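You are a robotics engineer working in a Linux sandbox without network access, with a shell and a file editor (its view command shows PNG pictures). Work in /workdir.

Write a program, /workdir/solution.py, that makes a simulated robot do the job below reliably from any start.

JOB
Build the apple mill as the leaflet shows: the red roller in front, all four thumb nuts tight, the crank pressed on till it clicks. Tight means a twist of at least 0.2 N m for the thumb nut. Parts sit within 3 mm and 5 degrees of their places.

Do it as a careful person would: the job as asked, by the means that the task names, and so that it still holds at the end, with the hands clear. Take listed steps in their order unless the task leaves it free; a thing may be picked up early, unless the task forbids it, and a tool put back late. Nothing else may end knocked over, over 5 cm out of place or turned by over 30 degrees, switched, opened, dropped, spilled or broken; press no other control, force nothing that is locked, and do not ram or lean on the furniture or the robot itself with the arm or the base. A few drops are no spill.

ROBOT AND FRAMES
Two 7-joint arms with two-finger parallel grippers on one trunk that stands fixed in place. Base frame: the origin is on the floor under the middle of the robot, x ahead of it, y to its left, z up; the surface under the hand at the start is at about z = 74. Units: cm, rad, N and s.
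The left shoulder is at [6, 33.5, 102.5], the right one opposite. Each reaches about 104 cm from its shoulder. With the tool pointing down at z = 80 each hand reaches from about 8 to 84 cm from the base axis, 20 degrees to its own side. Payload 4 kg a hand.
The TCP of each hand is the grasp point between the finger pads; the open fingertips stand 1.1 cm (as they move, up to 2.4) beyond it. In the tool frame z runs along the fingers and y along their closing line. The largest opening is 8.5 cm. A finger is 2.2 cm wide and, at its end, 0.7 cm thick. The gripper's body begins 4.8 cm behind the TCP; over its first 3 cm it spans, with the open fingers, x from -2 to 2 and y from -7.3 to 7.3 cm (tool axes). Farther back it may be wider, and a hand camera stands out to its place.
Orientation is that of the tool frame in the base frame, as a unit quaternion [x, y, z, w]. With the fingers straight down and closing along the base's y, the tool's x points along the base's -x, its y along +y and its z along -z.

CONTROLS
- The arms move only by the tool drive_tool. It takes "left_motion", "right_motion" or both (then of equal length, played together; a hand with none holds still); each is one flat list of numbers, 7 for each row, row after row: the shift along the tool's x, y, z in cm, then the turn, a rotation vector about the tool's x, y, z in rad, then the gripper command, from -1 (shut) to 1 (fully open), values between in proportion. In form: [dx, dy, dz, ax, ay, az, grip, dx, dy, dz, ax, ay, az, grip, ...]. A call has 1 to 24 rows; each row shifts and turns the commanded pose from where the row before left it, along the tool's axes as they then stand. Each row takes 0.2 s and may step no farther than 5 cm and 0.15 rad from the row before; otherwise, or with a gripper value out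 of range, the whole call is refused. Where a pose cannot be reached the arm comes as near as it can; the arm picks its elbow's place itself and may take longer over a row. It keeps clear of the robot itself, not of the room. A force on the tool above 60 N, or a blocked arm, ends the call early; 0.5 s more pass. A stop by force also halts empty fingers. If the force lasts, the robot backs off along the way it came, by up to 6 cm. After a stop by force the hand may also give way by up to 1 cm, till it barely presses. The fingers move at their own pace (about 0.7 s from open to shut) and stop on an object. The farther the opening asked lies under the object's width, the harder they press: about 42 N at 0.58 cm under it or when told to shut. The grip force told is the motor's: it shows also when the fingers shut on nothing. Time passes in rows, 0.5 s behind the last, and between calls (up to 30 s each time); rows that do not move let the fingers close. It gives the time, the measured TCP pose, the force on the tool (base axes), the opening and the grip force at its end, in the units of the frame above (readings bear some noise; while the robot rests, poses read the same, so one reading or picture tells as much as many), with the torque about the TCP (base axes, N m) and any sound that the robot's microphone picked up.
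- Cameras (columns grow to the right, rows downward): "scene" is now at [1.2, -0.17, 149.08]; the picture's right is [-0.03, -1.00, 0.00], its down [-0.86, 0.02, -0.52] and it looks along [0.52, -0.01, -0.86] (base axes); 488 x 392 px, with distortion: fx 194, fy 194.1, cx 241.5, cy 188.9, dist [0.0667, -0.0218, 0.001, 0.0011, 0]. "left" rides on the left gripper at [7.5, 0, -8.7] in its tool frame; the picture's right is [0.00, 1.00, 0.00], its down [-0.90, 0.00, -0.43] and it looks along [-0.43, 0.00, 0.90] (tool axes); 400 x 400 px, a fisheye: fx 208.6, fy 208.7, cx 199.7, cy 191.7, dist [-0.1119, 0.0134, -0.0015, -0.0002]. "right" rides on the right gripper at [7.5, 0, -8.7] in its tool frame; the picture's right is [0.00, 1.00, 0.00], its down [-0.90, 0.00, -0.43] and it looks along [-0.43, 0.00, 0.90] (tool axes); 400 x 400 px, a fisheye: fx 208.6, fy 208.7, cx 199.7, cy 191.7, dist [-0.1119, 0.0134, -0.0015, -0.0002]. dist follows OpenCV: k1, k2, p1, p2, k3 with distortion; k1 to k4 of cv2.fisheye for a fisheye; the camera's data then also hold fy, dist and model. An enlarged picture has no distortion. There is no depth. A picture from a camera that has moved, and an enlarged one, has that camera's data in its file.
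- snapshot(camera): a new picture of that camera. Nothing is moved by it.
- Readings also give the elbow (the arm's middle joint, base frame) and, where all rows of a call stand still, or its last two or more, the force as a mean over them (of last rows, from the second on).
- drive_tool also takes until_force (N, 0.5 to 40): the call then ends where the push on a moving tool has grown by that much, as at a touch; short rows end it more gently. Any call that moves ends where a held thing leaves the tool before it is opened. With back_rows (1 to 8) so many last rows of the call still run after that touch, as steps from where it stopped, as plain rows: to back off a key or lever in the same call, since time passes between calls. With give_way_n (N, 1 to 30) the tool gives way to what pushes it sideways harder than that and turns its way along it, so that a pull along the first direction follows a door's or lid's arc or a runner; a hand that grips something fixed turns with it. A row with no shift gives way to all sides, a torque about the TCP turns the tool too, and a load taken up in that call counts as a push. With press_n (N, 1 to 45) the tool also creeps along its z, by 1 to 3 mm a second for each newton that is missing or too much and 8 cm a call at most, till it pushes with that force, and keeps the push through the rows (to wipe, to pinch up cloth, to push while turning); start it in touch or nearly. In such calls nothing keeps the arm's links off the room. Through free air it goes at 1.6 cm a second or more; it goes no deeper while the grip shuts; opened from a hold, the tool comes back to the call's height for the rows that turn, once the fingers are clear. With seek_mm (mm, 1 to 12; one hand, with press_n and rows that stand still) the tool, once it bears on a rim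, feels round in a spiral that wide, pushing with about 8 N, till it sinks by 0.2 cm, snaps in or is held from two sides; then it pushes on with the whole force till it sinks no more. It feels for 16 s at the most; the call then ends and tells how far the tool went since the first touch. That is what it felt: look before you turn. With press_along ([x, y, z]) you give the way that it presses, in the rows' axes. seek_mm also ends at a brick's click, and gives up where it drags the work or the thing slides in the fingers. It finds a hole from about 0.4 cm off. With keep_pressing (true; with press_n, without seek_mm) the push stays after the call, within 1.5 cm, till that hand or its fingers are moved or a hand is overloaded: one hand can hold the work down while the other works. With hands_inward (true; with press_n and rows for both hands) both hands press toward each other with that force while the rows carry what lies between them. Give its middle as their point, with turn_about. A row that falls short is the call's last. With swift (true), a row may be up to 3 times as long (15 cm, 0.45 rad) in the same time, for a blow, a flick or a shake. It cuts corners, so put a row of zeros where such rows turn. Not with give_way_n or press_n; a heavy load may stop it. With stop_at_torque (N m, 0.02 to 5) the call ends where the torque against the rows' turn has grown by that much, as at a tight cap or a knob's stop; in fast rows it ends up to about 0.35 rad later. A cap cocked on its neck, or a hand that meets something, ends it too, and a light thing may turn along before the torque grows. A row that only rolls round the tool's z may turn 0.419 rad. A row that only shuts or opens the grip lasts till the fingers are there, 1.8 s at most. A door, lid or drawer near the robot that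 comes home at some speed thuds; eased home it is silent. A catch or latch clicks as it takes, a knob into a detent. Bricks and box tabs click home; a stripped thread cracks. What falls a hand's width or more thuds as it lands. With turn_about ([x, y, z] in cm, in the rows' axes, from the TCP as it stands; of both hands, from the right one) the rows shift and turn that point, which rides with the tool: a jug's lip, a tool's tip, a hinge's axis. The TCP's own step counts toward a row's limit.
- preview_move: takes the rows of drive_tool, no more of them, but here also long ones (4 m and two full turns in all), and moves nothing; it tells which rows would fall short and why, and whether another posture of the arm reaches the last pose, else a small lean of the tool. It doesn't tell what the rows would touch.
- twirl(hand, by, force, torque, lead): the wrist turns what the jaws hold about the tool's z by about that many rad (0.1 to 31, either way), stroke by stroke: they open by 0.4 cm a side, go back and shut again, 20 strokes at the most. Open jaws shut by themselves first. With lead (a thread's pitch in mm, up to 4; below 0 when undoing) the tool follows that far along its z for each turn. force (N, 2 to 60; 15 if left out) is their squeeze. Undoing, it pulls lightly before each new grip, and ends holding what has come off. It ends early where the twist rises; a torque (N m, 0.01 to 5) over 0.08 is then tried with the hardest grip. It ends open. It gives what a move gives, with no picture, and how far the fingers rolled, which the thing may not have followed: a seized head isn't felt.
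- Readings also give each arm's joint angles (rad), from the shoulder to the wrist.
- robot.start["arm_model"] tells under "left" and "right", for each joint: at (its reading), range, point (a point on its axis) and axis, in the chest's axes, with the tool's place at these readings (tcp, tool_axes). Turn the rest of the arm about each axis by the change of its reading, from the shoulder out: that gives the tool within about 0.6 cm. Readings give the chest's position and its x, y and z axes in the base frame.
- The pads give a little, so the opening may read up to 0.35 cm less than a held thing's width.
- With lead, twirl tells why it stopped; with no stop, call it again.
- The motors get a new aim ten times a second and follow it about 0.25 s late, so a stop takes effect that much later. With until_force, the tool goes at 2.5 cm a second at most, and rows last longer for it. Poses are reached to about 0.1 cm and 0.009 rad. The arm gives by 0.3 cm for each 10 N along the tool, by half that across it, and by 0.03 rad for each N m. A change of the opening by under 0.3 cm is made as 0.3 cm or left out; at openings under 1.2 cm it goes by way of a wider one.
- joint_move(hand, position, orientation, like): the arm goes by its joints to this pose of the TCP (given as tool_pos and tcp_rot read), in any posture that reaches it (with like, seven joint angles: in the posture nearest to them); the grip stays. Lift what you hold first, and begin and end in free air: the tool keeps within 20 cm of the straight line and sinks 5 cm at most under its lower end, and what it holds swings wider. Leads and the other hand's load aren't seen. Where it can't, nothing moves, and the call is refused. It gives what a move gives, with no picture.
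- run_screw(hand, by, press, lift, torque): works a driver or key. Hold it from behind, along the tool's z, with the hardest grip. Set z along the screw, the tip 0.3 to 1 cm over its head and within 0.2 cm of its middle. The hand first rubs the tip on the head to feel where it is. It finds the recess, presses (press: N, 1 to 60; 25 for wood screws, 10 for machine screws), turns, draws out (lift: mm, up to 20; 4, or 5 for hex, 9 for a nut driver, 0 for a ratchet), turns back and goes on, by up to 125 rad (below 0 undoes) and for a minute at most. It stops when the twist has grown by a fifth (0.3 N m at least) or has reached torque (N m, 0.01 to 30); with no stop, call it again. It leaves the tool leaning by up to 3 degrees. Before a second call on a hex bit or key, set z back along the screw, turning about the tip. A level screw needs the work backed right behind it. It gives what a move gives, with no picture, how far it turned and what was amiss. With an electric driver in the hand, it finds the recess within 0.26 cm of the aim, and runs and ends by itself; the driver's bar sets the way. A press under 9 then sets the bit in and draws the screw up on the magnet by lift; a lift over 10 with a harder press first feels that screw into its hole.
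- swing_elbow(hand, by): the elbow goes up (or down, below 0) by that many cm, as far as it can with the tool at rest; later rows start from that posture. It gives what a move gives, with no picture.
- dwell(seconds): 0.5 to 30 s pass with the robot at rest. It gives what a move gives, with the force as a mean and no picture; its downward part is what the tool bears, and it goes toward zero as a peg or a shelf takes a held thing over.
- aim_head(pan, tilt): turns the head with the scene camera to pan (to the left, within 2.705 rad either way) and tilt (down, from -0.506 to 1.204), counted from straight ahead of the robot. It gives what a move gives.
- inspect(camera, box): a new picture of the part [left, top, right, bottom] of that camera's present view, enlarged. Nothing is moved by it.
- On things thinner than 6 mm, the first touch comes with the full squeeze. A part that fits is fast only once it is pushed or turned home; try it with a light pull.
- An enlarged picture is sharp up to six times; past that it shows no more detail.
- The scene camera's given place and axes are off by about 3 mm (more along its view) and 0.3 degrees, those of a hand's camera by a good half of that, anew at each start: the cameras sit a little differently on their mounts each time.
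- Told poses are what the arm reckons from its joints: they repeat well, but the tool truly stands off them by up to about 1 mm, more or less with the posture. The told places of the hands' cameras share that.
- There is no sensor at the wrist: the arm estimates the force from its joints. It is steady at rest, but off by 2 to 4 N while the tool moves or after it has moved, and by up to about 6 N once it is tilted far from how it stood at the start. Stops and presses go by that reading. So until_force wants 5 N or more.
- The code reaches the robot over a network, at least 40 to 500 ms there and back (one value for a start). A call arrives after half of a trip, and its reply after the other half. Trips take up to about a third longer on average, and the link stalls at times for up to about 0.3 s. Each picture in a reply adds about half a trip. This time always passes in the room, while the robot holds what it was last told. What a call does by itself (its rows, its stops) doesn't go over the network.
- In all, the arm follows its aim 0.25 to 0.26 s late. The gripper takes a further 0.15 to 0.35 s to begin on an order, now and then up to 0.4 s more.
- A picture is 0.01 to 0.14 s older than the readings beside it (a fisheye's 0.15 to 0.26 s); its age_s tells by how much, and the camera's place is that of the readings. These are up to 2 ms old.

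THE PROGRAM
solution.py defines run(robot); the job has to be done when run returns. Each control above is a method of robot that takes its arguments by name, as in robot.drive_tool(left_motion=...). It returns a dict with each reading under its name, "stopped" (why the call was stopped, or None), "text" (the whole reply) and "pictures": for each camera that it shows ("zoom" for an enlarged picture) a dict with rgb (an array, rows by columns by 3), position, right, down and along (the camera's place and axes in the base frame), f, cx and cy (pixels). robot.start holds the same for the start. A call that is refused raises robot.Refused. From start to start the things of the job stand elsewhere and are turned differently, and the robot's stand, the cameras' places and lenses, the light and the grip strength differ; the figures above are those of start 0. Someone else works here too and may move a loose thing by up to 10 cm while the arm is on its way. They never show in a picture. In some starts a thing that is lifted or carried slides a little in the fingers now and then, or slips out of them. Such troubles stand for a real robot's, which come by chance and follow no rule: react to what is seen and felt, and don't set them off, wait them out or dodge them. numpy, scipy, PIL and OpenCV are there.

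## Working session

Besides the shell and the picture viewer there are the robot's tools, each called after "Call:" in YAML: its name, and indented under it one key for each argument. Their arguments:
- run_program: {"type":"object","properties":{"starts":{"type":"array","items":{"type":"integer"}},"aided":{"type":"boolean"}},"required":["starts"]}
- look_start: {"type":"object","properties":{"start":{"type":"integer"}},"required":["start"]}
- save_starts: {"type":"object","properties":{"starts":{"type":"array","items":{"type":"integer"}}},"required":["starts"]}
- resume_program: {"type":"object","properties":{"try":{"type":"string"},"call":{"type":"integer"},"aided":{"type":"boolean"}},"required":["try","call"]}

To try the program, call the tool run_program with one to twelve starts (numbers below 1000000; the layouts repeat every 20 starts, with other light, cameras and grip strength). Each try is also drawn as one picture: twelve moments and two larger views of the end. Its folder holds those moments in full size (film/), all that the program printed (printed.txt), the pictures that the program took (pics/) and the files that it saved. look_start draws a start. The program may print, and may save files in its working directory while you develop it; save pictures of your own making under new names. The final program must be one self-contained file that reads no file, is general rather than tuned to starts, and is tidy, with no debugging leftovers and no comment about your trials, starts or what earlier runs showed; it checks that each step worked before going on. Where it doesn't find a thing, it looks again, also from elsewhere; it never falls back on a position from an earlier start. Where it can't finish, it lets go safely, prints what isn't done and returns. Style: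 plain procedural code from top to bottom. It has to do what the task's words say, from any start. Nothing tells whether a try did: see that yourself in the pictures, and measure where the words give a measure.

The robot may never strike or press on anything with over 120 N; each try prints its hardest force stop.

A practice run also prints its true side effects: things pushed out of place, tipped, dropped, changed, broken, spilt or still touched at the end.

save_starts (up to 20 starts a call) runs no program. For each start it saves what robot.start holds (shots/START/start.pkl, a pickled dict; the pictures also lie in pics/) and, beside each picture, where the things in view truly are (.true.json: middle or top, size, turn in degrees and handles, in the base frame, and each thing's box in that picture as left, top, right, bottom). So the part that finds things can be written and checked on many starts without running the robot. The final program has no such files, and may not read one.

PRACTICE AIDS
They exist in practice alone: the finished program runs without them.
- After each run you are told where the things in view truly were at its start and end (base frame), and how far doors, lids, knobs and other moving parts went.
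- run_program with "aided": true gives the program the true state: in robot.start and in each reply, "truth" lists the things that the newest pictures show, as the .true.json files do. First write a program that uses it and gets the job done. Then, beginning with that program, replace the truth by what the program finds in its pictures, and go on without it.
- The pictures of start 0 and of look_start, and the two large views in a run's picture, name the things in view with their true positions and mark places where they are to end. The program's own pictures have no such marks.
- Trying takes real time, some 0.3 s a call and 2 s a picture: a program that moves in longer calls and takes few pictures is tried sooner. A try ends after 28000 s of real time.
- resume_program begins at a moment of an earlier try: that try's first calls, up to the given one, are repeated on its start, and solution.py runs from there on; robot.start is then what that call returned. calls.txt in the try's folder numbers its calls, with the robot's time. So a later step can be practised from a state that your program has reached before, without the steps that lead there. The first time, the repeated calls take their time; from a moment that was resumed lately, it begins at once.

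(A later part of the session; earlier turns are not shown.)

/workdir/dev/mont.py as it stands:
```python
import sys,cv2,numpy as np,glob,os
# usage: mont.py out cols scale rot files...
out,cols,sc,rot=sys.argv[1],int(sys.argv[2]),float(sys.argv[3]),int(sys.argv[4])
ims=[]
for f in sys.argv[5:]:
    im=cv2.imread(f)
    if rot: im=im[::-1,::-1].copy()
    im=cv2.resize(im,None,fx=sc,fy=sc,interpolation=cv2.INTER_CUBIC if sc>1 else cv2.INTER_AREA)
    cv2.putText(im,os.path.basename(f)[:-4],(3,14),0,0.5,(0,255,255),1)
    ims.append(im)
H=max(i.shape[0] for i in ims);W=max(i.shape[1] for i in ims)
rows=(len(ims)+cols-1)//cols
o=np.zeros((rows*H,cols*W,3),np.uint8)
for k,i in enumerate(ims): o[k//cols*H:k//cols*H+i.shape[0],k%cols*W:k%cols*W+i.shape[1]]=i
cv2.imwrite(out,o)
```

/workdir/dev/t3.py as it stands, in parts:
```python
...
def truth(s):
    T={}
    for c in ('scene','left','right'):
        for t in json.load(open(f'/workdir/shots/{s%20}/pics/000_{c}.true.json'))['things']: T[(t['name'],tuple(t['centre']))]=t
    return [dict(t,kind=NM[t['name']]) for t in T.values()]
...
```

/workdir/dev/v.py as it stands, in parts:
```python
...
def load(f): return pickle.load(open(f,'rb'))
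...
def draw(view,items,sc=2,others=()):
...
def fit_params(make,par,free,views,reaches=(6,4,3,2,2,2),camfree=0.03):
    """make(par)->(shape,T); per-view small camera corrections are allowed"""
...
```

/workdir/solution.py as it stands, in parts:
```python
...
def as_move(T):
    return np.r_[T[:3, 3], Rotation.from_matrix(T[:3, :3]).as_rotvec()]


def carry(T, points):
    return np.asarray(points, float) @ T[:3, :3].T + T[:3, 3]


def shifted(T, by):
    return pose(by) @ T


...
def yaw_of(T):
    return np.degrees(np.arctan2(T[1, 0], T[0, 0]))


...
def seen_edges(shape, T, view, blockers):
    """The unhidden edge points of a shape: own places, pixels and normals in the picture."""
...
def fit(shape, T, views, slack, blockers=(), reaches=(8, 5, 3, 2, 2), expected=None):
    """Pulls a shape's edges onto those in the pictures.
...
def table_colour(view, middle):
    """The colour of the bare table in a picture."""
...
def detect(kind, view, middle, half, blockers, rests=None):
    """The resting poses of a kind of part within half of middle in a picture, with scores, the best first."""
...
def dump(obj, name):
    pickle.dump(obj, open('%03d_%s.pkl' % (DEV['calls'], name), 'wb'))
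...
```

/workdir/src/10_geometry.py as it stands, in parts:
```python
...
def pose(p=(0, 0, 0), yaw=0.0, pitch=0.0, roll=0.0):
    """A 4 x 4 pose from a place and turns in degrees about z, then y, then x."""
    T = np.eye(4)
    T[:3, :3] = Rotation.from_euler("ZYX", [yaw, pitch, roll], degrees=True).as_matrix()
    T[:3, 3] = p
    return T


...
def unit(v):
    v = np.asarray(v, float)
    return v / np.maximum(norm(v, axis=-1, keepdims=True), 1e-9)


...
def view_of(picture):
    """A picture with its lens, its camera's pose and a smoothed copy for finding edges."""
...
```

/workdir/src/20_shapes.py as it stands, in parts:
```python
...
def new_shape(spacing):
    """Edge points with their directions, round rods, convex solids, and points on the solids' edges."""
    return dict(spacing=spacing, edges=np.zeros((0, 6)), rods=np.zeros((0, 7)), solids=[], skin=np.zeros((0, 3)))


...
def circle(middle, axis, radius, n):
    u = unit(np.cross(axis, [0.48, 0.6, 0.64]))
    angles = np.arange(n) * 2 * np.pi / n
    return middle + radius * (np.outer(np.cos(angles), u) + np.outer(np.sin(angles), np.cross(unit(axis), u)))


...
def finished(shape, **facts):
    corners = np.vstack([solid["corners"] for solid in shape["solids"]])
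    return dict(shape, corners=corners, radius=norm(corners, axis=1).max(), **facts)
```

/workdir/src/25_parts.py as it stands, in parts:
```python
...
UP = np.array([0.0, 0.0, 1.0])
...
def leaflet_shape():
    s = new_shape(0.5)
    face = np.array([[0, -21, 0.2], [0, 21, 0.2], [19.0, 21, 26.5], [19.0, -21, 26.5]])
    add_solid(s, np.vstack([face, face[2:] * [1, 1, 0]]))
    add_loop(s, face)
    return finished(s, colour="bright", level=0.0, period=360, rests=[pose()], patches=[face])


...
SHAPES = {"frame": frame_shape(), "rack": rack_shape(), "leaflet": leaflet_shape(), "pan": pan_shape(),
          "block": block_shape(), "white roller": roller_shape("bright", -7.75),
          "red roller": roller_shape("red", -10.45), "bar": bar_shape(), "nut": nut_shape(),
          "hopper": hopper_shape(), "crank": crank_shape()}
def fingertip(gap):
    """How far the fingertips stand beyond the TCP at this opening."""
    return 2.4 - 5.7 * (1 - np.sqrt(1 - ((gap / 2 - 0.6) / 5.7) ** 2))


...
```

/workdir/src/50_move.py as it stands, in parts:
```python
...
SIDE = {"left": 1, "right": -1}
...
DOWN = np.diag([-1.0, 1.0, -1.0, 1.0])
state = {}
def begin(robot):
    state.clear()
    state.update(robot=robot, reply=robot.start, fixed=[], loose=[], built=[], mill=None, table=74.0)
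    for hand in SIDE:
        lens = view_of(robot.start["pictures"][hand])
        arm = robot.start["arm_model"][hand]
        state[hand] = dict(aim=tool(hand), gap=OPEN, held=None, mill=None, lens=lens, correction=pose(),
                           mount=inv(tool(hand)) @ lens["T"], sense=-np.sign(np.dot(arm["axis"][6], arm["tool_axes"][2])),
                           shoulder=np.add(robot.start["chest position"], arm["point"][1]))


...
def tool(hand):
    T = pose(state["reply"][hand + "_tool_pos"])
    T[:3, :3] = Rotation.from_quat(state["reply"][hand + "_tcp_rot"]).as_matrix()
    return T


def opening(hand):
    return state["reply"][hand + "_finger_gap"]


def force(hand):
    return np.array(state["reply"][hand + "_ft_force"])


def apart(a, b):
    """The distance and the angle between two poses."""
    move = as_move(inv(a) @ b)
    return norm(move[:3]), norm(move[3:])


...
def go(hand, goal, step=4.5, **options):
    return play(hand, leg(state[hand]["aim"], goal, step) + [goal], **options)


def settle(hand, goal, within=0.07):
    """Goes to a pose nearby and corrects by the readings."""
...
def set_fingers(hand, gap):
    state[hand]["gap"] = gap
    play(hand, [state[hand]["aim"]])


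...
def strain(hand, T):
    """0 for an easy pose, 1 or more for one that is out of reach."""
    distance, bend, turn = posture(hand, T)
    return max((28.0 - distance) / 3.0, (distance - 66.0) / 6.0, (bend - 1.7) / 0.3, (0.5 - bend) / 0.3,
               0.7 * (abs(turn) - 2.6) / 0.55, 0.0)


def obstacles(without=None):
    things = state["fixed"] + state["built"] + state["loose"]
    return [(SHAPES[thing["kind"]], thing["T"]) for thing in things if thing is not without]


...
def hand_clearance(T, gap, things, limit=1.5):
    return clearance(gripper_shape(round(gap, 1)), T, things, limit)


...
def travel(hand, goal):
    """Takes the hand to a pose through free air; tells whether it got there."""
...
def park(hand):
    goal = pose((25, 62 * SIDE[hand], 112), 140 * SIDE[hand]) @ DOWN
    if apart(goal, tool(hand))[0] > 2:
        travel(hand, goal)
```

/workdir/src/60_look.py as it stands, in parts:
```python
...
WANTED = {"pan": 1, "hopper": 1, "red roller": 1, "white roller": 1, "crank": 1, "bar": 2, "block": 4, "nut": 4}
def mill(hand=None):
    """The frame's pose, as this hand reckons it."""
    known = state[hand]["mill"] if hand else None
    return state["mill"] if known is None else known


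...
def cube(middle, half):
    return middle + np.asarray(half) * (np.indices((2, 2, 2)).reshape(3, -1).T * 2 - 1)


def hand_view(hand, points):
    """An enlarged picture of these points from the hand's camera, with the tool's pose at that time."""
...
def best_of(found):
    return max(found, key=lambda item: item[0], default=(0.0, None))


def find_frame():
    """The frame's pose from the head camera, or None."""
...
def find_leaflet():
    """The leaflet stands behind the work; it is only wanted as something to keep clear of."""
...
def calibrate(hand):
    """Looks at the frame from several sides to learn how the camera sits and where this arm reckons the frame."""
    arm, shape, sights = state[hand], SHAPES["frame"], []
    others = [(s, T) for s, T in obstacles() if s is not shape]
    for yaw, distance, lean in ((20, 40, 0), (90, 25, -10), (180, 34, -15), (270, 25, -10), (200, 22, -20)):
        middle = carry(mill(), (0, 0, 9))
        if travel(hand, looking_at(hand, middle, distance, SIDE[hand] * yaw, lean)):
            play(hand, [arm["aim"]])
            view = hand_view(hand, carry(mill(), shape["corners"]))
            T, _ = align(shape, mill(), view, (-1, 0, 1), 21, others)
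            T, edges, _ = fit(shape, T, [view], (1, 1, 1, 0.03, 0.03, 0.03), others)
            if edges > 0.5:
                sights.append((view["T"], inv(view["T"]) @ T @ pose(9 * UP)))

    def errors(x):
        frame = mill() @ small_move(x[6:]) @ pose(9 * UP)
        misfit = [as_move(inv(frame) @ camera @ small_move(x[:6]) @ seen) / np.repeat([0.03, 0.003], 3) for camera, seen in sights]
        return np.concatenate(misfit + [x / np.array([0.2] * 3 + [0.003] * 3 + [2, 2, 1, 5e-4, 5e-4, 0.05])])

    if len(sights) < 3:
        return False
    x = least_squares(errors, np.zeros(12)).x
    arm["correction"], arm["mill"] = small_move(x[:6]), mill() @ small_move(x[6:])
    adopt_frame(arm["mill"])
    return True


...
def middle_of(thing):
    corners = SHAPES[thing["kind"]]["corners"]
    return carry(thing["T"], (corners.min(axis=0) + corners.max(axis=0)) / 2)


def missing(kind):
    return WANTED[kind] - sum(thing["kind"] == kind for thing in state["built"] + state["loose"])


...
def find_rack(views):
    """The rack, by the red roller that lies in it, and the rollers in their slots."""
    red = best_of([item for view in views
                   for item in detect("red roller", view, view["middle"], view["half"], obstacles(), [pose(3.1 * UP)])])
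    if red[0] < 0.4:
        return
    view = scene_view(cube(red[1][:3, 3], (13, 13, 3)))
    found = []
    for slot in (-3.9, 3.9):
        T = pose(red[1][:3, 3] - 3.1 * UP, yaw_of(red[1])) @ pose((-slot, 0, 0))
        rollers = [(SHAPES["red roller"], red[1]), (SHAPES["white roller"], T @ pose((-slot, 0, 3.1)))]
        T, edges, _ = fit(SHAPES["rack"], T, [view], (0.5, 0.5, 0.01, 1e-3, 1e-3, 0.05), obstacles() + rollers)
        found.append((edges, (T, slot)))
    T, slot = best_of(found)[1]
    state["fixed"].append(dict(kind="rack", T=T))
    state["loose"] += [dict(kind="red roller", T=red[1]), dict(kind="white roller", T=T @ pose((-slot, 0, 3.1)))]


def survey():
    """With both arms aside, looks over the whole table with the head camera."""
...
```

```bash
cd /workdir; cat > dev/t4.py <<'E'
from t3 import *
for s in range(20):
    for t in truth(s):
        if t['kind']=='leaflet': print(s,{k:v for k,v in t.items() if k not in('name','kind')})
ims=[]
for st,c in ((24,(68.033,15.166,-0.4)),(28,(79.966,7.122,3.9))):
    d=load(f'/workdir/runs/008_start{st}/survey.pkl')
    view=view_of(d['views'][1]); view['T']=d['views'][1]['T']
    ims.append(draw(view,[(SHAPES['leaflet'],pose((c[0],c[1],74.15),c[2])@pose((-9.55,0,0)))],sc=1.5))
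cv2.imwrite('/workdir/pics/a.png',np.hstack(ims))
E
cd dev; python3 t4.py
```

```text
0 {'centre': [73.5, 26.4, 87.3], 'size': [42.0, 19.3, 26.5], 'yaw': -82.0, 'tilt': 0, 'foot_top_z': [74.0, 100.5], 'box': [239, 196, 393, 330]}
1 {'centre': [65.3, 17.9, 87.3], 'size': [42.0, 19.3, 26.5], 'yaw': -91.0, 'tilt': 0, 'foot_top_z': [74.0, 100.5], 'box': [265, 197, 399, 320]}
2 {'centre': [69.6, 4.0, 87.3], 'size': [42.0, 19.3, 26.5], 'yaw': -92.0, 'tilt': 0, 'foot_top_z': [74.0, 100.5], 'box': [184, 204, 361, 346]}
3 {'centre': [64.9, 12.6, 87.3], 'size': [42.0, 19.3, 26.5], 'yaw': -90.0, 'tilt': 0, 'foot_top_z': [74.0, 100.5], 'box': [235, 188, 386, 309]}
4 {'centre': [68.1, 14.7, 87.3], 'size': [42.0, 19.3, 26.5], 'yaw': -90.0, 'tilt': 0, 'foot_top_z': [74.0, 100.5], 'box': [209, 188, 377, 317]}
5 {'centre': [75.5, 10.4, 87.3], 'size': [42.0, 19.3, 26.5], 'yaw': -87.0, 'tilt': 0, 'foot_top_z': [74.0, 100.5], 'box': [253, 207, 399, 340]}
6 {'centre': [80.9, 15.0, 87.3], 'size': [42.0, 19.3, 26.5], 'yaw': -90.0, 'tilt': 0, 'foot_top_z': [74.0, 100.5], 'box': [221, 222, 361, 338]}
7 {'centre': [75.1, 17.8, 87.3], 'size': [42.0, 19.3, 26.5], 'yaw': -94.0, 'tilt': 0, 'foot_top_z': [74.0, 100.5], 'box': [246, 209, 384, 330]}
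9 {'centre': [79.8, 21.9, 87.3], 'size': [42.0, 19.3, 26.5], 'yaw': -87.0, 'tilt': 0, 'foot_top_z': [74.0, 100.5], 'box': [223, 229, 355, 336]}
10 {'centre': [67.4, 27.0, 87.3], 'size': [42.0, 19.3, 26.5], 'yaw': -93.0, 'tilt': 0, 'foot_top_z': [74.0, 100.5], 'box': [242, 186, 398, 325]}
11 {'centre': [69.1, 25.3, 87.3], 'size': [42.0, 19.3, 26.5], 'yaw': -93.0, 'tilt': 0, 'foot_top_z': [74.0, 100.5], 'box': [241, 197, 403, 345]}
13 {'centre': [74.5, 18.5, 87.3], 'size': [42.0, 19.3, 26.5], 'yaw': -89.0, 'tilt': 0, 'foot_top_z': [74.0, 100.5], 'box': [245, 212, 392, 340]}
14 {'centre': [69.7, 3.9, 87.3], 'size': [42.0, 19.3, 26.5], 'yaw': -87.0, 'tilt': 0, 'foot_top_z': [74.0, 100.5], 'box': [225, 203, 374, 322]}
15 {'centre': [74.5, 11.9, 87.3], 'size': [42.0, 19.3, 26.5], 'yaw': -91.0, 'tilt': 0, 'foot_top_z': [74.0, 100.5], 'box': [236, 200, 402, 346]}
16 {'centre': [78.1, 14.0, 87.3], 'size': [42.0, 19.3, 26.5], 'yaw': -89.0, 'tilt': 0, 'foot_top_z': [74.0, 100.5], 'box': [270, 210, 393, 325]}
17 {'centre': [74.7, 19.5, 87.3], 'size': [42.0, 19.3, 26.5], 'yaw': -97.0, 'tilt': 0, 'foot_top_z': [74.0, 100.5], 'box': [211, 203, 370, 340]}
```

View /workdir/pics/a.png

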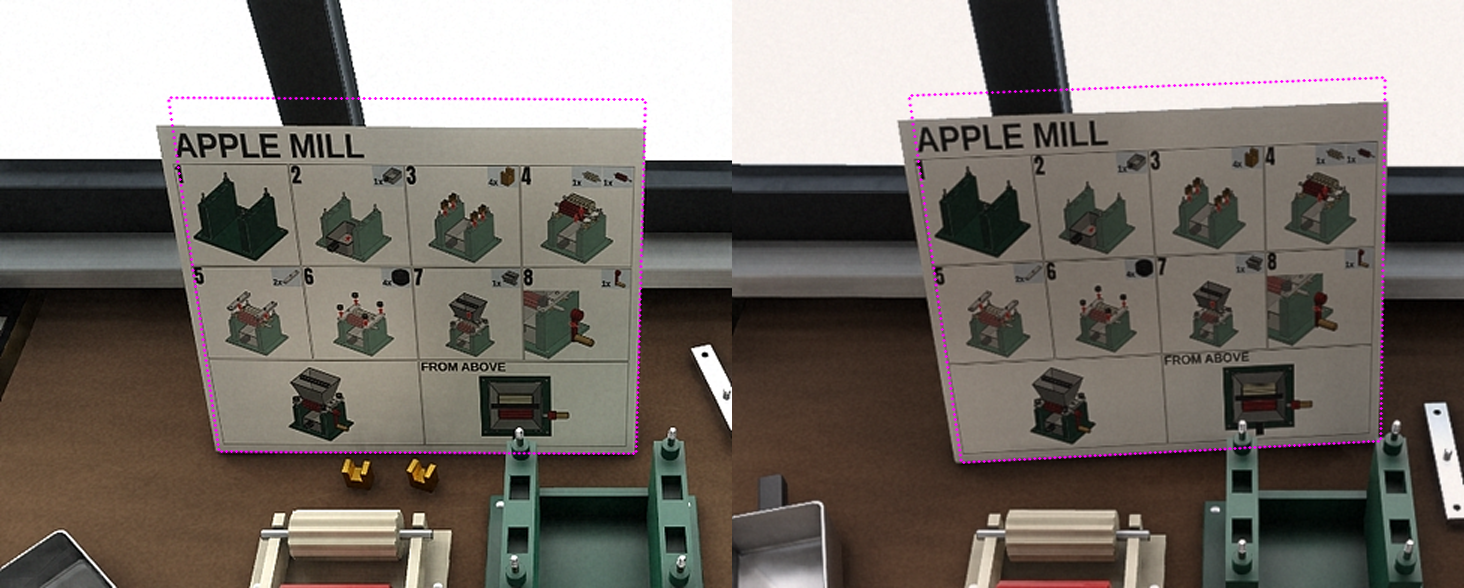

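```bash
cd /workdir; cat > dev/t4.py <<'E'
from t3 import *
ims=[]
for st,c in ((24,(68.033,15.166,-0.4)),(28,(79.966,7.122,3.9))):
    d=load(f'/workdir/runs/008_start{st}/survey.pkl')
    view=view_of(d['views'][1]); view['T']=d['views'][1]['T']
    def make(p):
        s=dict(new_shape(0.5))
        face=np.array([[0,-p['w'],0.2],[0,p['w'],0.2],[p['tx'],p['w'],p['tz']],[p['tx'],-p['w'],p['tz']]])
        s['edges']=np.vstack([np.hstack([face[i]+np.outer((np.arange(60)+.5)/60,face[(i+1)%4]-face[i]),np.tile(unit(face[(i+1)%4]-face[i]),(60,1))]) for i in range(4)])
        return s,pose((p['x'],p['y'],74.15 if st==24 else 74.4),p['yaw'])
    par,_=fit_params(make,dict(w=21,tx=14.5,tz=26.5,x=c[0]-9.55,y=c[1],yaw=c[2]),['tx','tz','x','y','yaw'],[view],reaches=(12,8,6,4,3,2,2),camfree=0.001)
    ims.append(draw(view,[make(par)],sc=1.5))
cv2.imwrite('/workdir/pics/a.png',np.hstack(ims))
E
cd dev; python3 t4.py
```

```text
n 240 found 239 med 0.14 {'tx': 14.725, 'tz': 26.639, 'x': 58.48, 'y': 15.353, 'yaw': -0.447}
n 240 found 238 med 0.2 {'tx': 14.428, 'tz': 26.826, 'x': 70.174, 'y': 6.876, 'yaw': 3.851}
```

```bash
cd /workdir; python3 - <<'E'
p='src/25_parts.py'; s=open(p).read()
s=s.replace("[19.0, 21, 26.5], [19.0, -21, 26.5]])","[14.6, 21, 26.6], [14.6, -21, 26.6]])").replace("np.vstack([face, face[2:] * [1, 1, 0]])","np.vstack([face, face[2:] * [1.32, 1, 0]])")
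open(p,'w').write(s)
E
cat > src/70_grip.py <<'E'
# ---------------------------------------------------------------- picking up

def grip(tip, yaw, pitch, width, cost=0.0):
    """A way to hold a part: the tool's pose in the part's axes, with the fingertips at tip."""
    return dict(T=pose(tip, yaw, pitch) @ DOWN @ pose(-fingertip(width) * UP), width=width, cost=cost)


def grips_for(thing):
    kind = thing["kind"]
    if kind == "pan":
        return [grip((-9.4, 0, 2.5), yaw, sense * lean, 1.95, lean / 100)
                for yaw, sense in ((0, -1), (180, 1)) for lean in (15, 25)]
    if kind == "block":
        return [grip((0, 0, 1.55 + abs(pitch) / 60), yaw, pitch, width, abs(pitch) / 30 + (width > 2))
                for yaw, width in ((0, 1.6), (180, 1.6), (90, 2.4), (270, 2.4)) for pitch in (0, 15, -15)]
    if "roller" in kind:
        return [grip((0, 0, -1.0), yaw, pitch, 4.55, abs(pitch) / 30) for yaw in (90, 270) for pitch in (0, 15, -15)]
    if kind == "bar":
        return [grip((0, 0, 0.9), yaw, 0, 0.78) for yaw in (90, 270)]
    if kind == "nut":
        return [grip((0, 0, 0.55), yaw, 0, 2.65) for yaw in range(0, 360, 30)]
    if kind == "hopper":
        return [grip((0, 0, 7.6), yaw, pitch, 1.36, abs(pitch) / 30) for yaw in (90, 270) for pitch in (0, 15, -15)]


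def backed_off(T, by):
    return T @ pose(-by * UP)


def choose_grip(thing, grips, goals, busy_hand=None):
    """The best hand, grip, opening and goal for taking a part to one of the goals, or None."""
    around, options = obstacles(thing), []
    for way in grips:
        pick = thing["T"] @ way["T"]
        reach = {hand: max(strain(hand, backed_off(pick, by)) for by in (0, 8)) for hand in SIDE}
        if min(reach.values()) >= 1:
            continue
        rooms = [(min(hand_clearance(backed_off(pick, by), gap, around, 1.0) for gap in (way["width"], wide) for by in (0, 3, 7))
                  + 0.1 * (wide - way["width"]), wide) for wide in way["width"] + np.array([2.4, 1.6, 1.0])]
        room, wide = max(rooms)
        for goal in goals if room > 0.25 else []:
            put = goal @ way["T"]
            room_there = min(hand_clearance(put, gap, around, 0.6) for gap in (way["width"], way["width"] + 0.9))
            for hand in SIDE:
                effort = max(reach[hand], strain(hand, put), strain(hand, backed_off(put, 6)))
                if effort < 1 and room_there > 0.05:
                    cost = way["cost"] + 4 * effort ** 2 - 2 * room - 2 * room_there + 0.4 * apart(pick, put)[1] / np.pi
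                    cost += 0.5 * (hand != busy_hand) - 0.01 * SIDE[hand] * (pick[1, 3] + put[1, 3])
                    options.append((-cost, dict(way, hand=hand, wide=wide, goal=goal)))
    return best_of(options)[1]


def take_over(hand):
    """Makes room for this hand by parking the other."""
    for other in SIDE:
        if other != hand:
            park(other)
    state["busy"] = hand


def look_again(hand, thing):
    """Finds a part anew in the hand's picture, at or near where it was; tells whether it is there."""
    kind, others = thing["kind"], obstacles(thing)
    shape, was = SHAPES[kind], thing["T"]
    for half in (2.0, 12.0):
        view = hand_view(hand, cube(middle_of(thing), np.array([half, half, 0]) + shape["size"] / 2))
        view["table"] = state[hand]["table"]
        ground = np.r_[was[:2, 3], mill(hand)[2, 3]]
        rests = [pose(3.1 * UP)] if thing.get("racked") and half < 5 else None
        known = [(s, T) for s, T in others]
        found = [(score, T) for score, T in detect(kind, view, ground, (half, half), known, rests)
                 if all(norm(middle_of(dict(thing, T=T)) - middle_of(other)) > 2 for other in state["loose"] if other is not thing)]
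        score, T = best_of(found)
        note("look", kind, half, [round(f[0], 2) for f in found[:4]], None if T is None else six(T) - six(was))
        show(view, [(shape, was if T is None else T)], "look " + kind)
        if score > 0.35:
            thing["T"] = nearest_twin(kind, T, was)
            return True
    return False


def twins(kind, T):
    """The poses that look the same as this one."""
    period = SHAPES[kind]["period"] or 30
    return [T @ pose(yaw=turn) for turn in range(0, 360, period)]


def nearest_twin(kind, T, like):
    if SHAPES[kind]["period"] == 0:
        return T @ pose(yaw=yaw_of(inv(T) @ like))
    return min(twins(kind, T), key=lambda twin: apart(twin, like)[1])


def pick_up(thing, grips, goals):
    """Goes to a part, looks, grips and lifts it. Gives the grip that was used, or None."""
    plan = None
    for _ in range(4):
        plan = choose_grip(thing, grips, goals, state["busy"])
        if plan is None:
            return None
        hand, was = plan["hand"], thing["T"]
        note("plan", thing["kind"], hand, six(plan["T"]), plan["wide"])
        take_over(hand)
        state[hand]["gap"] = plan["wide"]
        if not travel(hand, backed_off(was @ plan["T"], 8)):
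            return None
        if not look_again(hand, thing):
            state["loose"].remove(thing)
            return None
        distance, angle = apart(was, thing["T"])
        if distance < 1.0 and angle < 0.2:
            break
    pick = thing["T"] @ plan["T"]
    go(hand, backed_off(pick, 4.0))
    reply = go(hand, pick, 0.5, until_force=8.0)
    if not reply["stopped"]:
        set_fingers(hand, 0.0)
        note("gripped", opening(hand), plan["width"], six(inv(pick) @ tool(hand)))
        if abs(opening(hand) + 0.1 - plan["width"]) < 0.35:
            state["loose"].remove(thing)
            state[hand]["held"] = dict(kind=thing["kind"], T=inv(tool(hand)) @ thing["T"])
            state[hand]["held"]["T"][1, 3] = inv(plan["T"])[1, 3]
            go(hand, shifted(pick, 4.0 * UP), 1.0)
            return plan
        set_fingers(hand, plan["wide"])
    go(hand, backed_off(pick, 8))
    return None
E
cat > src/80_place.py <<'E'
# ---------------------------------------------------------------- putting in

def see_held(hand, goal):
    """One picture of the held part and the frame: renews both poses. Tells whether the part is still held."""
    arm = state[hand]
    held, frame = arm["held"], SHAPES["frame"]
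    shape = SHAPES[held["kind"]]
    if opening(hand) < 0.3:
        return False
    points = np.vstack([carry(T, shape["corners"]) for T in (tool(hand) @ held["T"], goal)] + [cube(goal[:3, 3], (4.5, 4.5, 1))])
    view = hand_view(hand, points)
    T, built = view["tool"] @ held["T"], [(s, at) for s, at in obstacles() if s is not frame]
    part, edges, n = fit(shape, T, [view], (0.15, 0.05, 0.03, 0.01, 0.03, 0.02), obstacles(), (14, 8, 5, 3, 2, 2), view["tool"])
    held["T"] = inv(view["tool"]) @ part
    about = pose(goal[:3, 3])
    seen, frame_edges, m = fit(frame, mill(hand), [view], (0.08, 0.08, 0.03, 0.001, 0.001, 0.002), built + [(shape, part)], (8, 5, 3, 2, 2), about)
    note("held", round(edges, 2), n, six(inv(view["tool"]) @ part @ inv(T) @ view["tool"]), "frame", round(frame_edges, 2), m, carry(seen @ inv(mill(hand)), goal[:3, 3]) - goal[:3, 3], round(yaw_of(seen) - yaw_of(mill(hand)), 2))
    show(view, [(shape, part), (frame, seen)], "held " + held["kind"])
    arm["seen"] = seen
    return True


def tool_for(hand, place):
    """The tool's pose that has the held part at this pose in the frame's axes."""
    return state[hand]["seen"] @ place @ inv(state[hand]["held"]["T"])


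def part_at(hand):
    """The held part's pose in the frame's axes."""
    return inv(state[hand]["seen"]) @ tool(hand) @ state[hand]["held"]["T"]


def line_up(hand, place):
    """Brings the held part to a pose in free air, by pictures."""
    state[hand]["seen"] = mill(hand)
    if not travel(hand, tool_for(hand, place)):
        return False
    for _ in range(3):
        if not see_held(hand, mill(hand) @ place):
            return False
        distance, angle = apart(part_at(hand), place)
        note("off", six(inv(place) @ part_at(hand)))
        if distance < 0.05 and angle < 0.008:
            break
        settle(hand, tool_for(hand, place))
    return True


def let_go(hand, width, place):
    arm = state[hand]
    state["built"].append(dict(kind=arm["held"]["kind"], T=mill(hand) @ place))
    arm["held"] = None
    set_fingers(hand, width + 0.9)
    go(hand, backed_off(arm["aim"], 7), 1.5)


def check_place(hand):
    thing = state["built"][-1]
    shape = SHAPES[thing["kind"]]
    view = hand_view(hand, cube(middle_of(thing), shape["size"] / 2 + 3))
    T, edges, n = fit(shape, thing["T"], [view], (0.1, 0.1, 0.3, 0.03, 0.03, 0.03), obstacles(thing))
    note("placed", thing["kind"], round(edges, 2), n, six(inv(thing["T"]) @ T))
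    show(view, [(shape, T)] + obstacles(thing), "placed " + thing["kind"])


def put_down(hand, place, hover):
    """Lowers the held part into its place by feel; gives how far short it stopped."""
    if not line_up(hand, shifted(place, hover * UP)):
        return None
    reply = go(hand, tool_for(hand, shifted(place, -0.4 * UP)), 0.2, until_force=7.0)
    note("down", six(inv(place) @ part_at(hand)), force(hand))
    return part_at(hand)[2, 3] - place[2, 3]
E
python3 - <<'E'
p='/workdir/src/20_shapes.py'; s=open(p).read()
s=s.replace("radius=norm(corners, axis=1).max(), **facts)","size=np.ptp(corners, axis=0), radius=norm(corners, axis=1).max(), **facts)")
open(p,'w').write(s)
p='/workdir/src/50_move.py'; s=open(p).read()
s=s.replace("mill=None, table=74.0)","mill=None, table=74.0, busy=None)")
open(p,'w').write(s)
p='/workdir/src/60_look.py'; s=open(p).read()
s=s.replace('''            if edges > 0.5:
                sights''','''            if edges > 0.5:
                arm.setdefault("table", table_colour(view, mill()[:3, 3]))
                sights''')
s=s.replace('''[dict(kind="red roller", T=red[1]), dict(kind="white roller", T=T @ pose((-slot, 0, 3.1)))]''','''[dict(kind="red roller", T=red[1], racked=True),
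                       dict(kind="white roller", T=T @ pose((-slot, 0, 3.1)), racked=True)]''')
open(p,'w').write(s)
E
cat > dev/hooks.py <<'E'

# ======================= dev hooks (not part of the final program)
import pickle, time, base64, zlib
np.set_printoptions(precision=2, suppress=True, linewidth=170)
DEV = dict(calls=0)
def note(*a):
    print('[%d|%.0f]' % (DEV['calls'], state['reply']['t']), *a, flush=True)
def six(T):
    return np.r_[T[:3, 3], np.degrees(as_move(T)[3:])]
_command = command
def command(name, **k):
    r = _command(name, **k); DEV['calls'] += 1
    extra = [l for l in r['text'].split('\n') if not any(l.startswith(p) for p in ('t:', 'left_', 'right_', 'chest', 'head pan', 'taken', 'left joints', 'right joints', 'truth')) and 'times; it has' not in l]
    if r['stopped'] or extra: note('   ', name, r['stopped'], '|', ' / '.join(extra)[:330])
    return r
def show(view, items, name):
    im = view['rgb'][..., ::-1].copy()
    im = cv2.resize(im, None, fx=1.5, fy=1.5, interpolation=cv2.INTER_CUBIC)
    for k, (sh, T) in enumerate(items):
        _, px, _ = seen_edges(sh, T, view, [it for it in items if it[1] is not T])
        for u, v in (px + .5) * 1.5 - .5:
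            cv2.circle(im, (int(u * 8), int(v * 8)), 6, [(255, 0, 255), (255, 255, 0)][k > 0], -1, cv2.LINE_AA, 3)
    if 'tool' in view: im = im[::-1, ::-1]
    name = '%03d_%s' % (DEV['calls'], name.replace(' ', ''))
    cv2.imwrite(name + '.jpg', im)
    pickle.dump(dict(view=slim(view), gap=[opening(h) for h in SIDE], items=[([k for k in SHAPES if SHAPES[k] is s][0], T) for s, T in items],
                     world=[dict(t) for t in state['fixed'] + state['built'] + state['loose']]), open(name + '.pkl', 'wb'))
def slim(view):
    return {k: v for k, v in view.items() if k not in ('image', 'blockers')}
def checkpoint(name):
    s = {k: v for k, v in state.items() if k not in ('robot', 'reply')}
    def bare(v): return dict(slim(v), rgb=np.zeros_like(v['rgb']))
    s['scene'] = bare(s['scene'])
    for h in SIDE: s[h] = dict(s[h], lens=bare(s[h]['lens']))
    open('cp_%03d_%s.bin' % (DEV['calls'], name.replace(' ', '')), 'wb').write(zlib.compress(pickle.dumps((DEV['calls'], s))))
    note('CHECKPOINT', name)
def restore(robot):
    DEV['calls'], s = pickle.loads(zlib.decompress(base64.b64decode(RESUME)))
    state.clear(); state.update(s, robot=robot, reply=robot.start)
RESUME = None
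E
cat > dev/build.sh <<'E'
#!/bin/bash
# build.sh [extra dev files... | checkpoint.bin] : concatenates src into solution.py
cd /workdir
python3 - "$@" <<'PY'
import glob,sys,base64
parts=[open(f).read().strip('\n') for f in sorted(glob.glob('src/*.py'))]
out='\n\n\n'.join(parts)+'\n'
for f in sys.argv[1:]:
    out+='\nRESUME = %r\n'%base64.b64encode(open(f,'rb').read()) if f.endswith('.bin') else '\n'+open(f).read()
open('solution.py','w').write(out)
compile(out,'solution.py','exec')
print(len(out.split('\n')),'lines')
PY
E
cat > dev/r1.py <<'E'
def prepare():
    for h in SIDE: park(h)
    state['mill'] = find_frame()
    state['fixed'].append(dict(kind='frame', T=state['mill']))
    L = find_leaflet(); state['fixed'].append(dict(kind='leaflet', T=L))
    note('leaflet', carry(L, (9.55, 0, 0)), round(yaw_of(L) - 90, 1))
    survey()
    for h in ('right', 'left'):
        take_over(h); calibrate(h); note(h, six(state[h]['mill']), six(state[h]['correction']), state[h]['table'])
    note({k: missing(k) for k in WANTED if missing(k)})
    checkpoint('surveyed')
def first(kind): return [t for t in state['loose'] if t['kind'] == kind][0]
def run(robot):
    begin(robot); prepare()
    thing = first('pan'); place = pose((0.1, 0, 0.8))
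    plan = pick_up(thing, grips_for(thing), [mill() @ place]); hand = plan['hand']
    line_up(hand, shifted(place, (-4, 0, 12)))
    line_up(hand, shifted(place, (-4, 0, 11)))
    go(hand, tool_for(hand, shifted(place, (-4, 0, 0.4))), 1.0, until_force=8.0); note(six(part_at(hand)))
    go(hand, tool_for(hand, shifted(place, (0.6, 0, 0.3))), 0.3, until_force=6.0); note(six(part_at(hand)), force(hand))
    go(hand, shifted(tool(hand), (-0.05, 0, -1.0)), 0.15, until_force=6.0); note(six(part_at(hand)), force(hand))
    let_go(hand, plan['width'], place); check_place(hand)
    checkpoint('pan')
    for x, y in ((2.6, 6.4), (2.6, -6.4), (-2.6, 6.4), (-2.6, -6.4)):
        thing = first('block'); place = pose((x, y, 9.65))
        plan = pick_up(thing, grips_for(thing), [mill() @ T for T in twins('block', place)], ); hand = plan['hand']
        place = nearest_twin('block', place, inv(mill()) @ plan['goal'])
        put_down(hand, place, 2.0)
        let_go(hand, plan['width'], place); check_place(hand)
        checkpoint('block')
E
dev/build.sh dev/hooks.py dev/r1.py
```

```text
1230 lines
```

Call:
run_program:
  starts: [0]

```text
start 0: the program crashed; ended at 88 s after 51 calls; force stops 0; side effects: none; picture: runs/009_start0/film.png
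truly, at the start (base frame, cm): pulp pan middle [42.9, 48.1, 76.5], turned 82.0 degrees; bearing block middle [29.3, 6.8, 75.3], turned 75.0 degrees; bearing block middle [57.8, 21.9, 75.3], turned 111.0 degrees; bearing block middle [33.9, 18.7, 75.3], turned 157.0 degrees; bearing block middle [46.3, -10.2, 75.3], turned -137.0 degrees; drive roller middle [44.1, 24.1, 77.1], turned 180.0 degrees; idle roller middle [51.9, 25.5, 77.1], turned 0.0 degrees; clamp bar middle [35.1, 0.6, 75.0], turned -177.0 degrees; clamp bar middle [62.5, -20.5, 75.0], turned 86.0 degrees; apple hopper middle [47.2, -44.7, 78.8], turned -152.0 degrees; thumb nut middle [34.2, -11.1, 74.8], turned -112.0 degrees; thumb nut middle [31.8, -17.9, 74.8], turned -103.0 degrees; thumb nut middle [51.3, -16.1, 74.8], turned -105.0 degrees; thumb nut middle [28.5, -8.7, 74.8], turned -78.0 degrees; mill crank middle [44.7, -27.7, 75.1], turned -161.0 degrees; mill leaflet middle [73.5, 26.4, 87.3], turned -82.0 degrees
truly, at the end (base frame, cm): pulp pan middle [42.9, 48.2, 76.5], turned 82.0 degrees; bearing block middle [29.3, 6.8, 75.3], turned 75.0 degrees; bearing block middle [57.8, 21.9, 75.3], turned 111.0 degrees; bearing block middle [33.9, 18.7, 75.3], turned 157.0 degrees; bearing block middle [46.3, -10.2, 75.3], turned -137.0 degrees; drive roller middle [44.1, 24.1, 77.1], turned 180.0 degrees; idle roller middle [51.9, 25.5, 77.1], turned 0.0 degrees; clamp bar middle [35.1, 0.6, 75.0], turned -177.0 degrees; clamp bar middle [62.5, -20.5, 75.0], turned 86.0 degrees; apple hopper middle [47.2, -44.7, 78.8], turned -152.0 degrees; thumb nut middle [34.2, -11.1, 74.8], turned -112.0 degrees; thumb nut middle [31.8, -17.9, 74.8], turned -103.0 degrees; thumb nut middle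 [51.3, -16.1, 74.8], turned -105.0 degrees; thumb nut middle [28.5, -8.7, 74.8], turned -78.0 degrees; mill crank middle [44.7, -27.7, 75.1], turned -161.0 degrees; mill leaflet middle [73.5, 26.4, 87.3], turned -82.0 degrees
[6|11] leaflet [73.3  26.63 74.13] -81.9
[28|47] right [49.04  2.97 73.83  0.04  0.02 -0.16] [ 0.29 -0.03  0.06  0.06  0.07 -0.  ] [114.8   90.09  70.48]
[44|76] left [48.94  2.94 73.85  0.03  0.05 -0.06] [ 0.01  0.12  0.08  0.1  -0.13  0.04] [143.51 118.92  97.05]
[44|76] {}
[44|76] CHECKPOINT surveyed
[44|76] plan pan left [-10.02   0.     4.81   0.   165.     0.  ] 4.35
[46|80] look pan 2.0 [np.float32(0.39)] [ 0.25 -0.06 -0.03  0.    0.01 -1.03]
[49|85] gripped 2.2 1.95 [-0.02 -0.    0.07 -0.24  0.04 -0.21]
Traceback (most recent call last):
  File "solution.py", line 1215, in run
    plan = pick_up(thing, grips_for(thing), [mill() @ place]); hand = plan['hand']
                                                                      ~~~~^^^^^^^^
TypeError: 'NoneType' object is not subscriptable
```

```bash
cd /workdir; ls runs/009_start0; python3 dev/mont.py pics/a.png 2 1 0 runs/009_start0/046_lookpan.jpg $(ls runs/009_start0/film/* | tail -2 | head -1)
```

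```text
046_lookpan.jpg
046_lookpan.pkl
calls.txt
cp_044_surveyed.bin
film
film.png
pics
printed.txt
solution.py
```

View /workdir/pics/a.png

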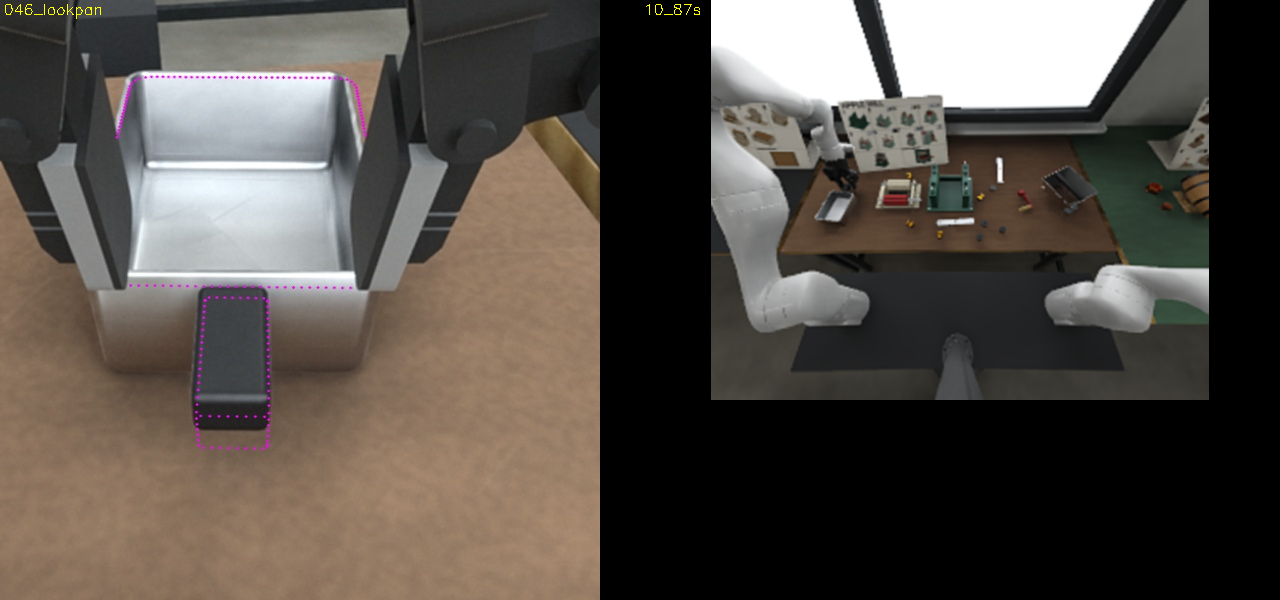

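```bash
cd /workdir; ls runs/004_start0/*.pkl | head -50; cat dev/fit2.py | head -70
```

```text
runs/004_start0/b0.pkl
runs/004_start0/bar.pkl
runs/004_start0/c_side.pkl
runs/004_start0/c_side2.pkl
runs/004_start0/c_top.pkl
runs/004_start0/f_front.pkl
runs/004_start0/f_left.pkl
runs/004_start0/f_right.pkl
runs/004_start0/f_top.pkl
runs/004_start0/h_side.pkl
runs/004_start0/h_side2.pkl
runs/004_start0/h_top.pkl
runs/004_start0/l.pkl
runs/004_start0/n0.pkl
runs/004_start0/p_side.pkl
runs/004_start0/p_top.pkl
runs/004_start0/panel0.pkl
runs/004_start0/panel1.pkl
runs/004_start0/panel2.pkl
runs/004_start0/panel3.pkl
runs/004_start0/panel4.pkl
runs/004_start0/panel5.pkl
runs/004_start0/panel6.pkl
runs/004_start0/panel7.pkl
runs/004_start0/panel8.pkl
runs/004_start0/panel9.pkl
runs/004_start0/r_end.pkl
runs/004_start0/r_end2.pkl
runs/004_start0/r_front.pkl
runs/004_start0/r_top.pkl
from v import *
d='/workdir/runs/004_start0/'
V=lambda *ns:[view_of(load(d+n+'.pkl')) for n in ns]
O=lambda p:type('o',(),p)
outs=[]
def go(make,p,fixed,views,reaches=(8,6,4,4,3,2,2,2),show=1,**k):
    p,vs=fit_params(make,p,[q for q in p if q not in fixed],views,reaches,**k)
    outs.extend(draw(v,[make(p)],1.3)[::-1,::-1] for v in vs[:show]); return p
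def block(p):
    g=O(p); s=new_shape(0.1)
    prof=[(-g.a,0),(g.a,0),(g.a,g.h),(g.c,g.h),(g.s,g.h-g.ch),(g.s,g.f),(-g.s,g.f),(-g.s,g.h-g.ch),(-g.c,g.h),(-g.a,g.h)]
    A=np.array([(x,-g.b,z) for x,z in prof]);B=A*[1,-1,1]
    add_loop(s,A);add_loop(s,B)
    for a,b in zip(A,B): add_line(s,a,b)
    for idx in ([0,1,5,6],):
        add_box(s,-g.a,g.a,-g.b,g.b,0,g.f,False)
    for k in (-1,1):
        add_solid(s,[(k*x,y,z) for y in (-g.b,g.b) for x,z in [(g.a,0),(g.a,g.h),(g.c,g.h),(g.s,g.h-g.ch),(g.s,0)]])
    return s,pose((g.X,g.Y,g.Z),g.yaw)
go(block,dict(X=33.85,Y=18.7,Z=74,yaw=157-90,a=1.2,b=.8,h=2.6,c=.6,s=.45,ch=.2,f=1.6),['Z'],V('b0','r_top'),(14,10,8,6,4,3,2,2))
def roller(p):
    g=O(p); s=new_shape(0.25)
    for x,y1 in ((0,g.y1),(g.dx,g.y0)):
        add_rod(s,(x,-g.L,0),(x,g.L,0),g.R)
        add_rod(s,(x,g.L,0),(x,g.y0,0),g.r,(0,1)); add_rod(s,(x,-g.L,0),(x,-y1,0),g.r,(0,1))
    return s,pose((g.X,g.Y,g.Z),g.yaw)
go(roller,dict(X=43.95,Y=25.5,Z=77.1,yaw=0,L=4.8,R=2.3,r=.4,y0=7.8,y1=10.5,dx=7.8),[],V('r_top','r_front','r_end'),show=2)
def rr(a,b,r,z):
    return np.array([(sx*(a-r)+r*np.cos(t),sy*(b-r)+r*np.sin(t),z) for (sx,sy),t0 in zip([(1,1),(-1,1),(-1,-1),(1,-1)],np.arange(4)*np.pi/2) for t in t0+np.arange(3)*np.pi/4])
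def pan(p):
    g=O(p); s=new_shape(0.25)
    top=rr(g.a,g.b,g.r,g.h); foot=rr(g.a0,g.b0,g.r,0)
    add_prism(s,foot,top,False); add_loop(s,top);add_loop(s,foot); add_loop(s,rr(g.a-g.t,g.b-g.t,g.r-g.t,g.h))
    add_box(s,-g.L,-g.a,-g.w,g.w,g.z0,g.z1)
    return s,pose((g.X,g.Y,g.Z),g.yaw)
go(pan,dict(X=40.6,Y=48.45,Z=74,yaw=172,a=6.5,b=4.8,a0=6.5,b0=4.8,r=.8,h=4.9,t=.2,L=11,w=1,z0=3,z1=4.5),['Z','a0','b0'],V('p_side','p_top'),show=2)
def hopper(p):
    g=O(p); s=new_shape(0.25)
    add_prism(s,rectangle(-g.a0,g.a0,-g.b0,g.b0,g.z0),rectangle(-g.a,g.a,-g.b,g.b,g.h))
    add_loop(s,rectangle(-g.a+g.t,g.a-g.t,-g.b+g.t,g.b-g.t,g.h))
    add_loop(s,rectangle(-g.w,g.w,-g.L,g.L,g.hz))
    for k in (-1,1):
        add_loop(s,rectangle(-g.fa,g.fa,k*g.f0,k*g.f1,g.fz)); add_ring(s,np.array((0,k*g.hy,g.fz)),(0,0,1),g.hr)
    return s,pose((g.X,g.Y,g.Z),g.yaw)
go(hopper,dict(X=47.2,Y=-45.1,Z=74,yaw=28-90+180,a=7.1,b=7.4,h=9.6,a0=3,b0=5,z0=1,t=.15,w=.7,L=6.8,hz=9.5,fa=2.95,f0=5.2,f1=7.6,fz=.3,hy=6.4,hr=.5),['Z'],V('h_side','h_side2','h_top'),show=3,camfree=.15)
def bar(p):
    g=O(p); s=new_shape(0.2)
    add_box(s,-g.a,g.a,-g.b,g.b,0,g.h); add_rod(s,(0,0,g.h),(0,0,g.ph),g.pr)
    for k in (-1,1): add_ring(s,np.array((k*g.hx,0,g.h)),(0,0,1),g.hr)
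    return s,pose((g.X,g.Y,g.Z),g.yaw)
go(bar,dict(X=35.0,Y=.6,Z=74,yaw=93,a=7.5,b=1.1,h=.8,ph=2,pr=.35,hx=6.2,hr=.38),['Z'],V('f_left','f_front','f_top'))
def nut(p):
    g=O(p); s=new_shape(0.1)
    t=np.arange(12)*np.pi/6; c=np.c_[np.cos(t),np.sin(t),0*t]*g.R
    add_prism(s,c+[0,0,g.z0],c+[0,0,g.h]); add_ring(s,np.array((0,0,g.h)),(0,0,1),g.r)
    return s,pose((g.X,g.Y,g.Z),g.yaw)
go(nut,dict(X=34.2,Y=-11.35,Z=74,yaw=-112,R=1.35,z0=.4,h=1.7,r=.33),['Z'],V('n0'),(20,14,10,8,6,4,3,2,2))
def crank(p):
    g=O(p); s=new_shape(0.15)
    add_rod(s,(0,0,0),(0,-g.hl,0),g.R); add_ring(s,np.zeros(3),(0,1,0),g.r)
    add_box(s,g.a0,g.a1,-g.t1,-g.t0,-g.w,g.w); add_rod(s,(g.hx,-g.t1,0),(g.hx,-g.L,0),g.hr)
    return s,pose((g.X,g.Y,g.Z),g.yaw,g.pitch,g.roll)
go(crank,dict(X=49.0,Y=-29.9,Z=75.3,yaw=-161,pitch=3,roll=0,hl=2.3,R=1.3,r=.45,a0=1.1,a1=8.1,t0=0,t1=.7,w=.8,hx=7,L=6,hr=.9),[],V('c_top','c_side','c_side2'),(20,14,10,8,6,4,3,2,2),show=3,camfree=.2)
while len(outs)%4: outs.append(outs[0]*0)
cv2.imwrite('/workdir/pics/a.png',np.vstack([np.hstack(outs[i:i+4]) for i in range(0,len(outs),4)]))
```

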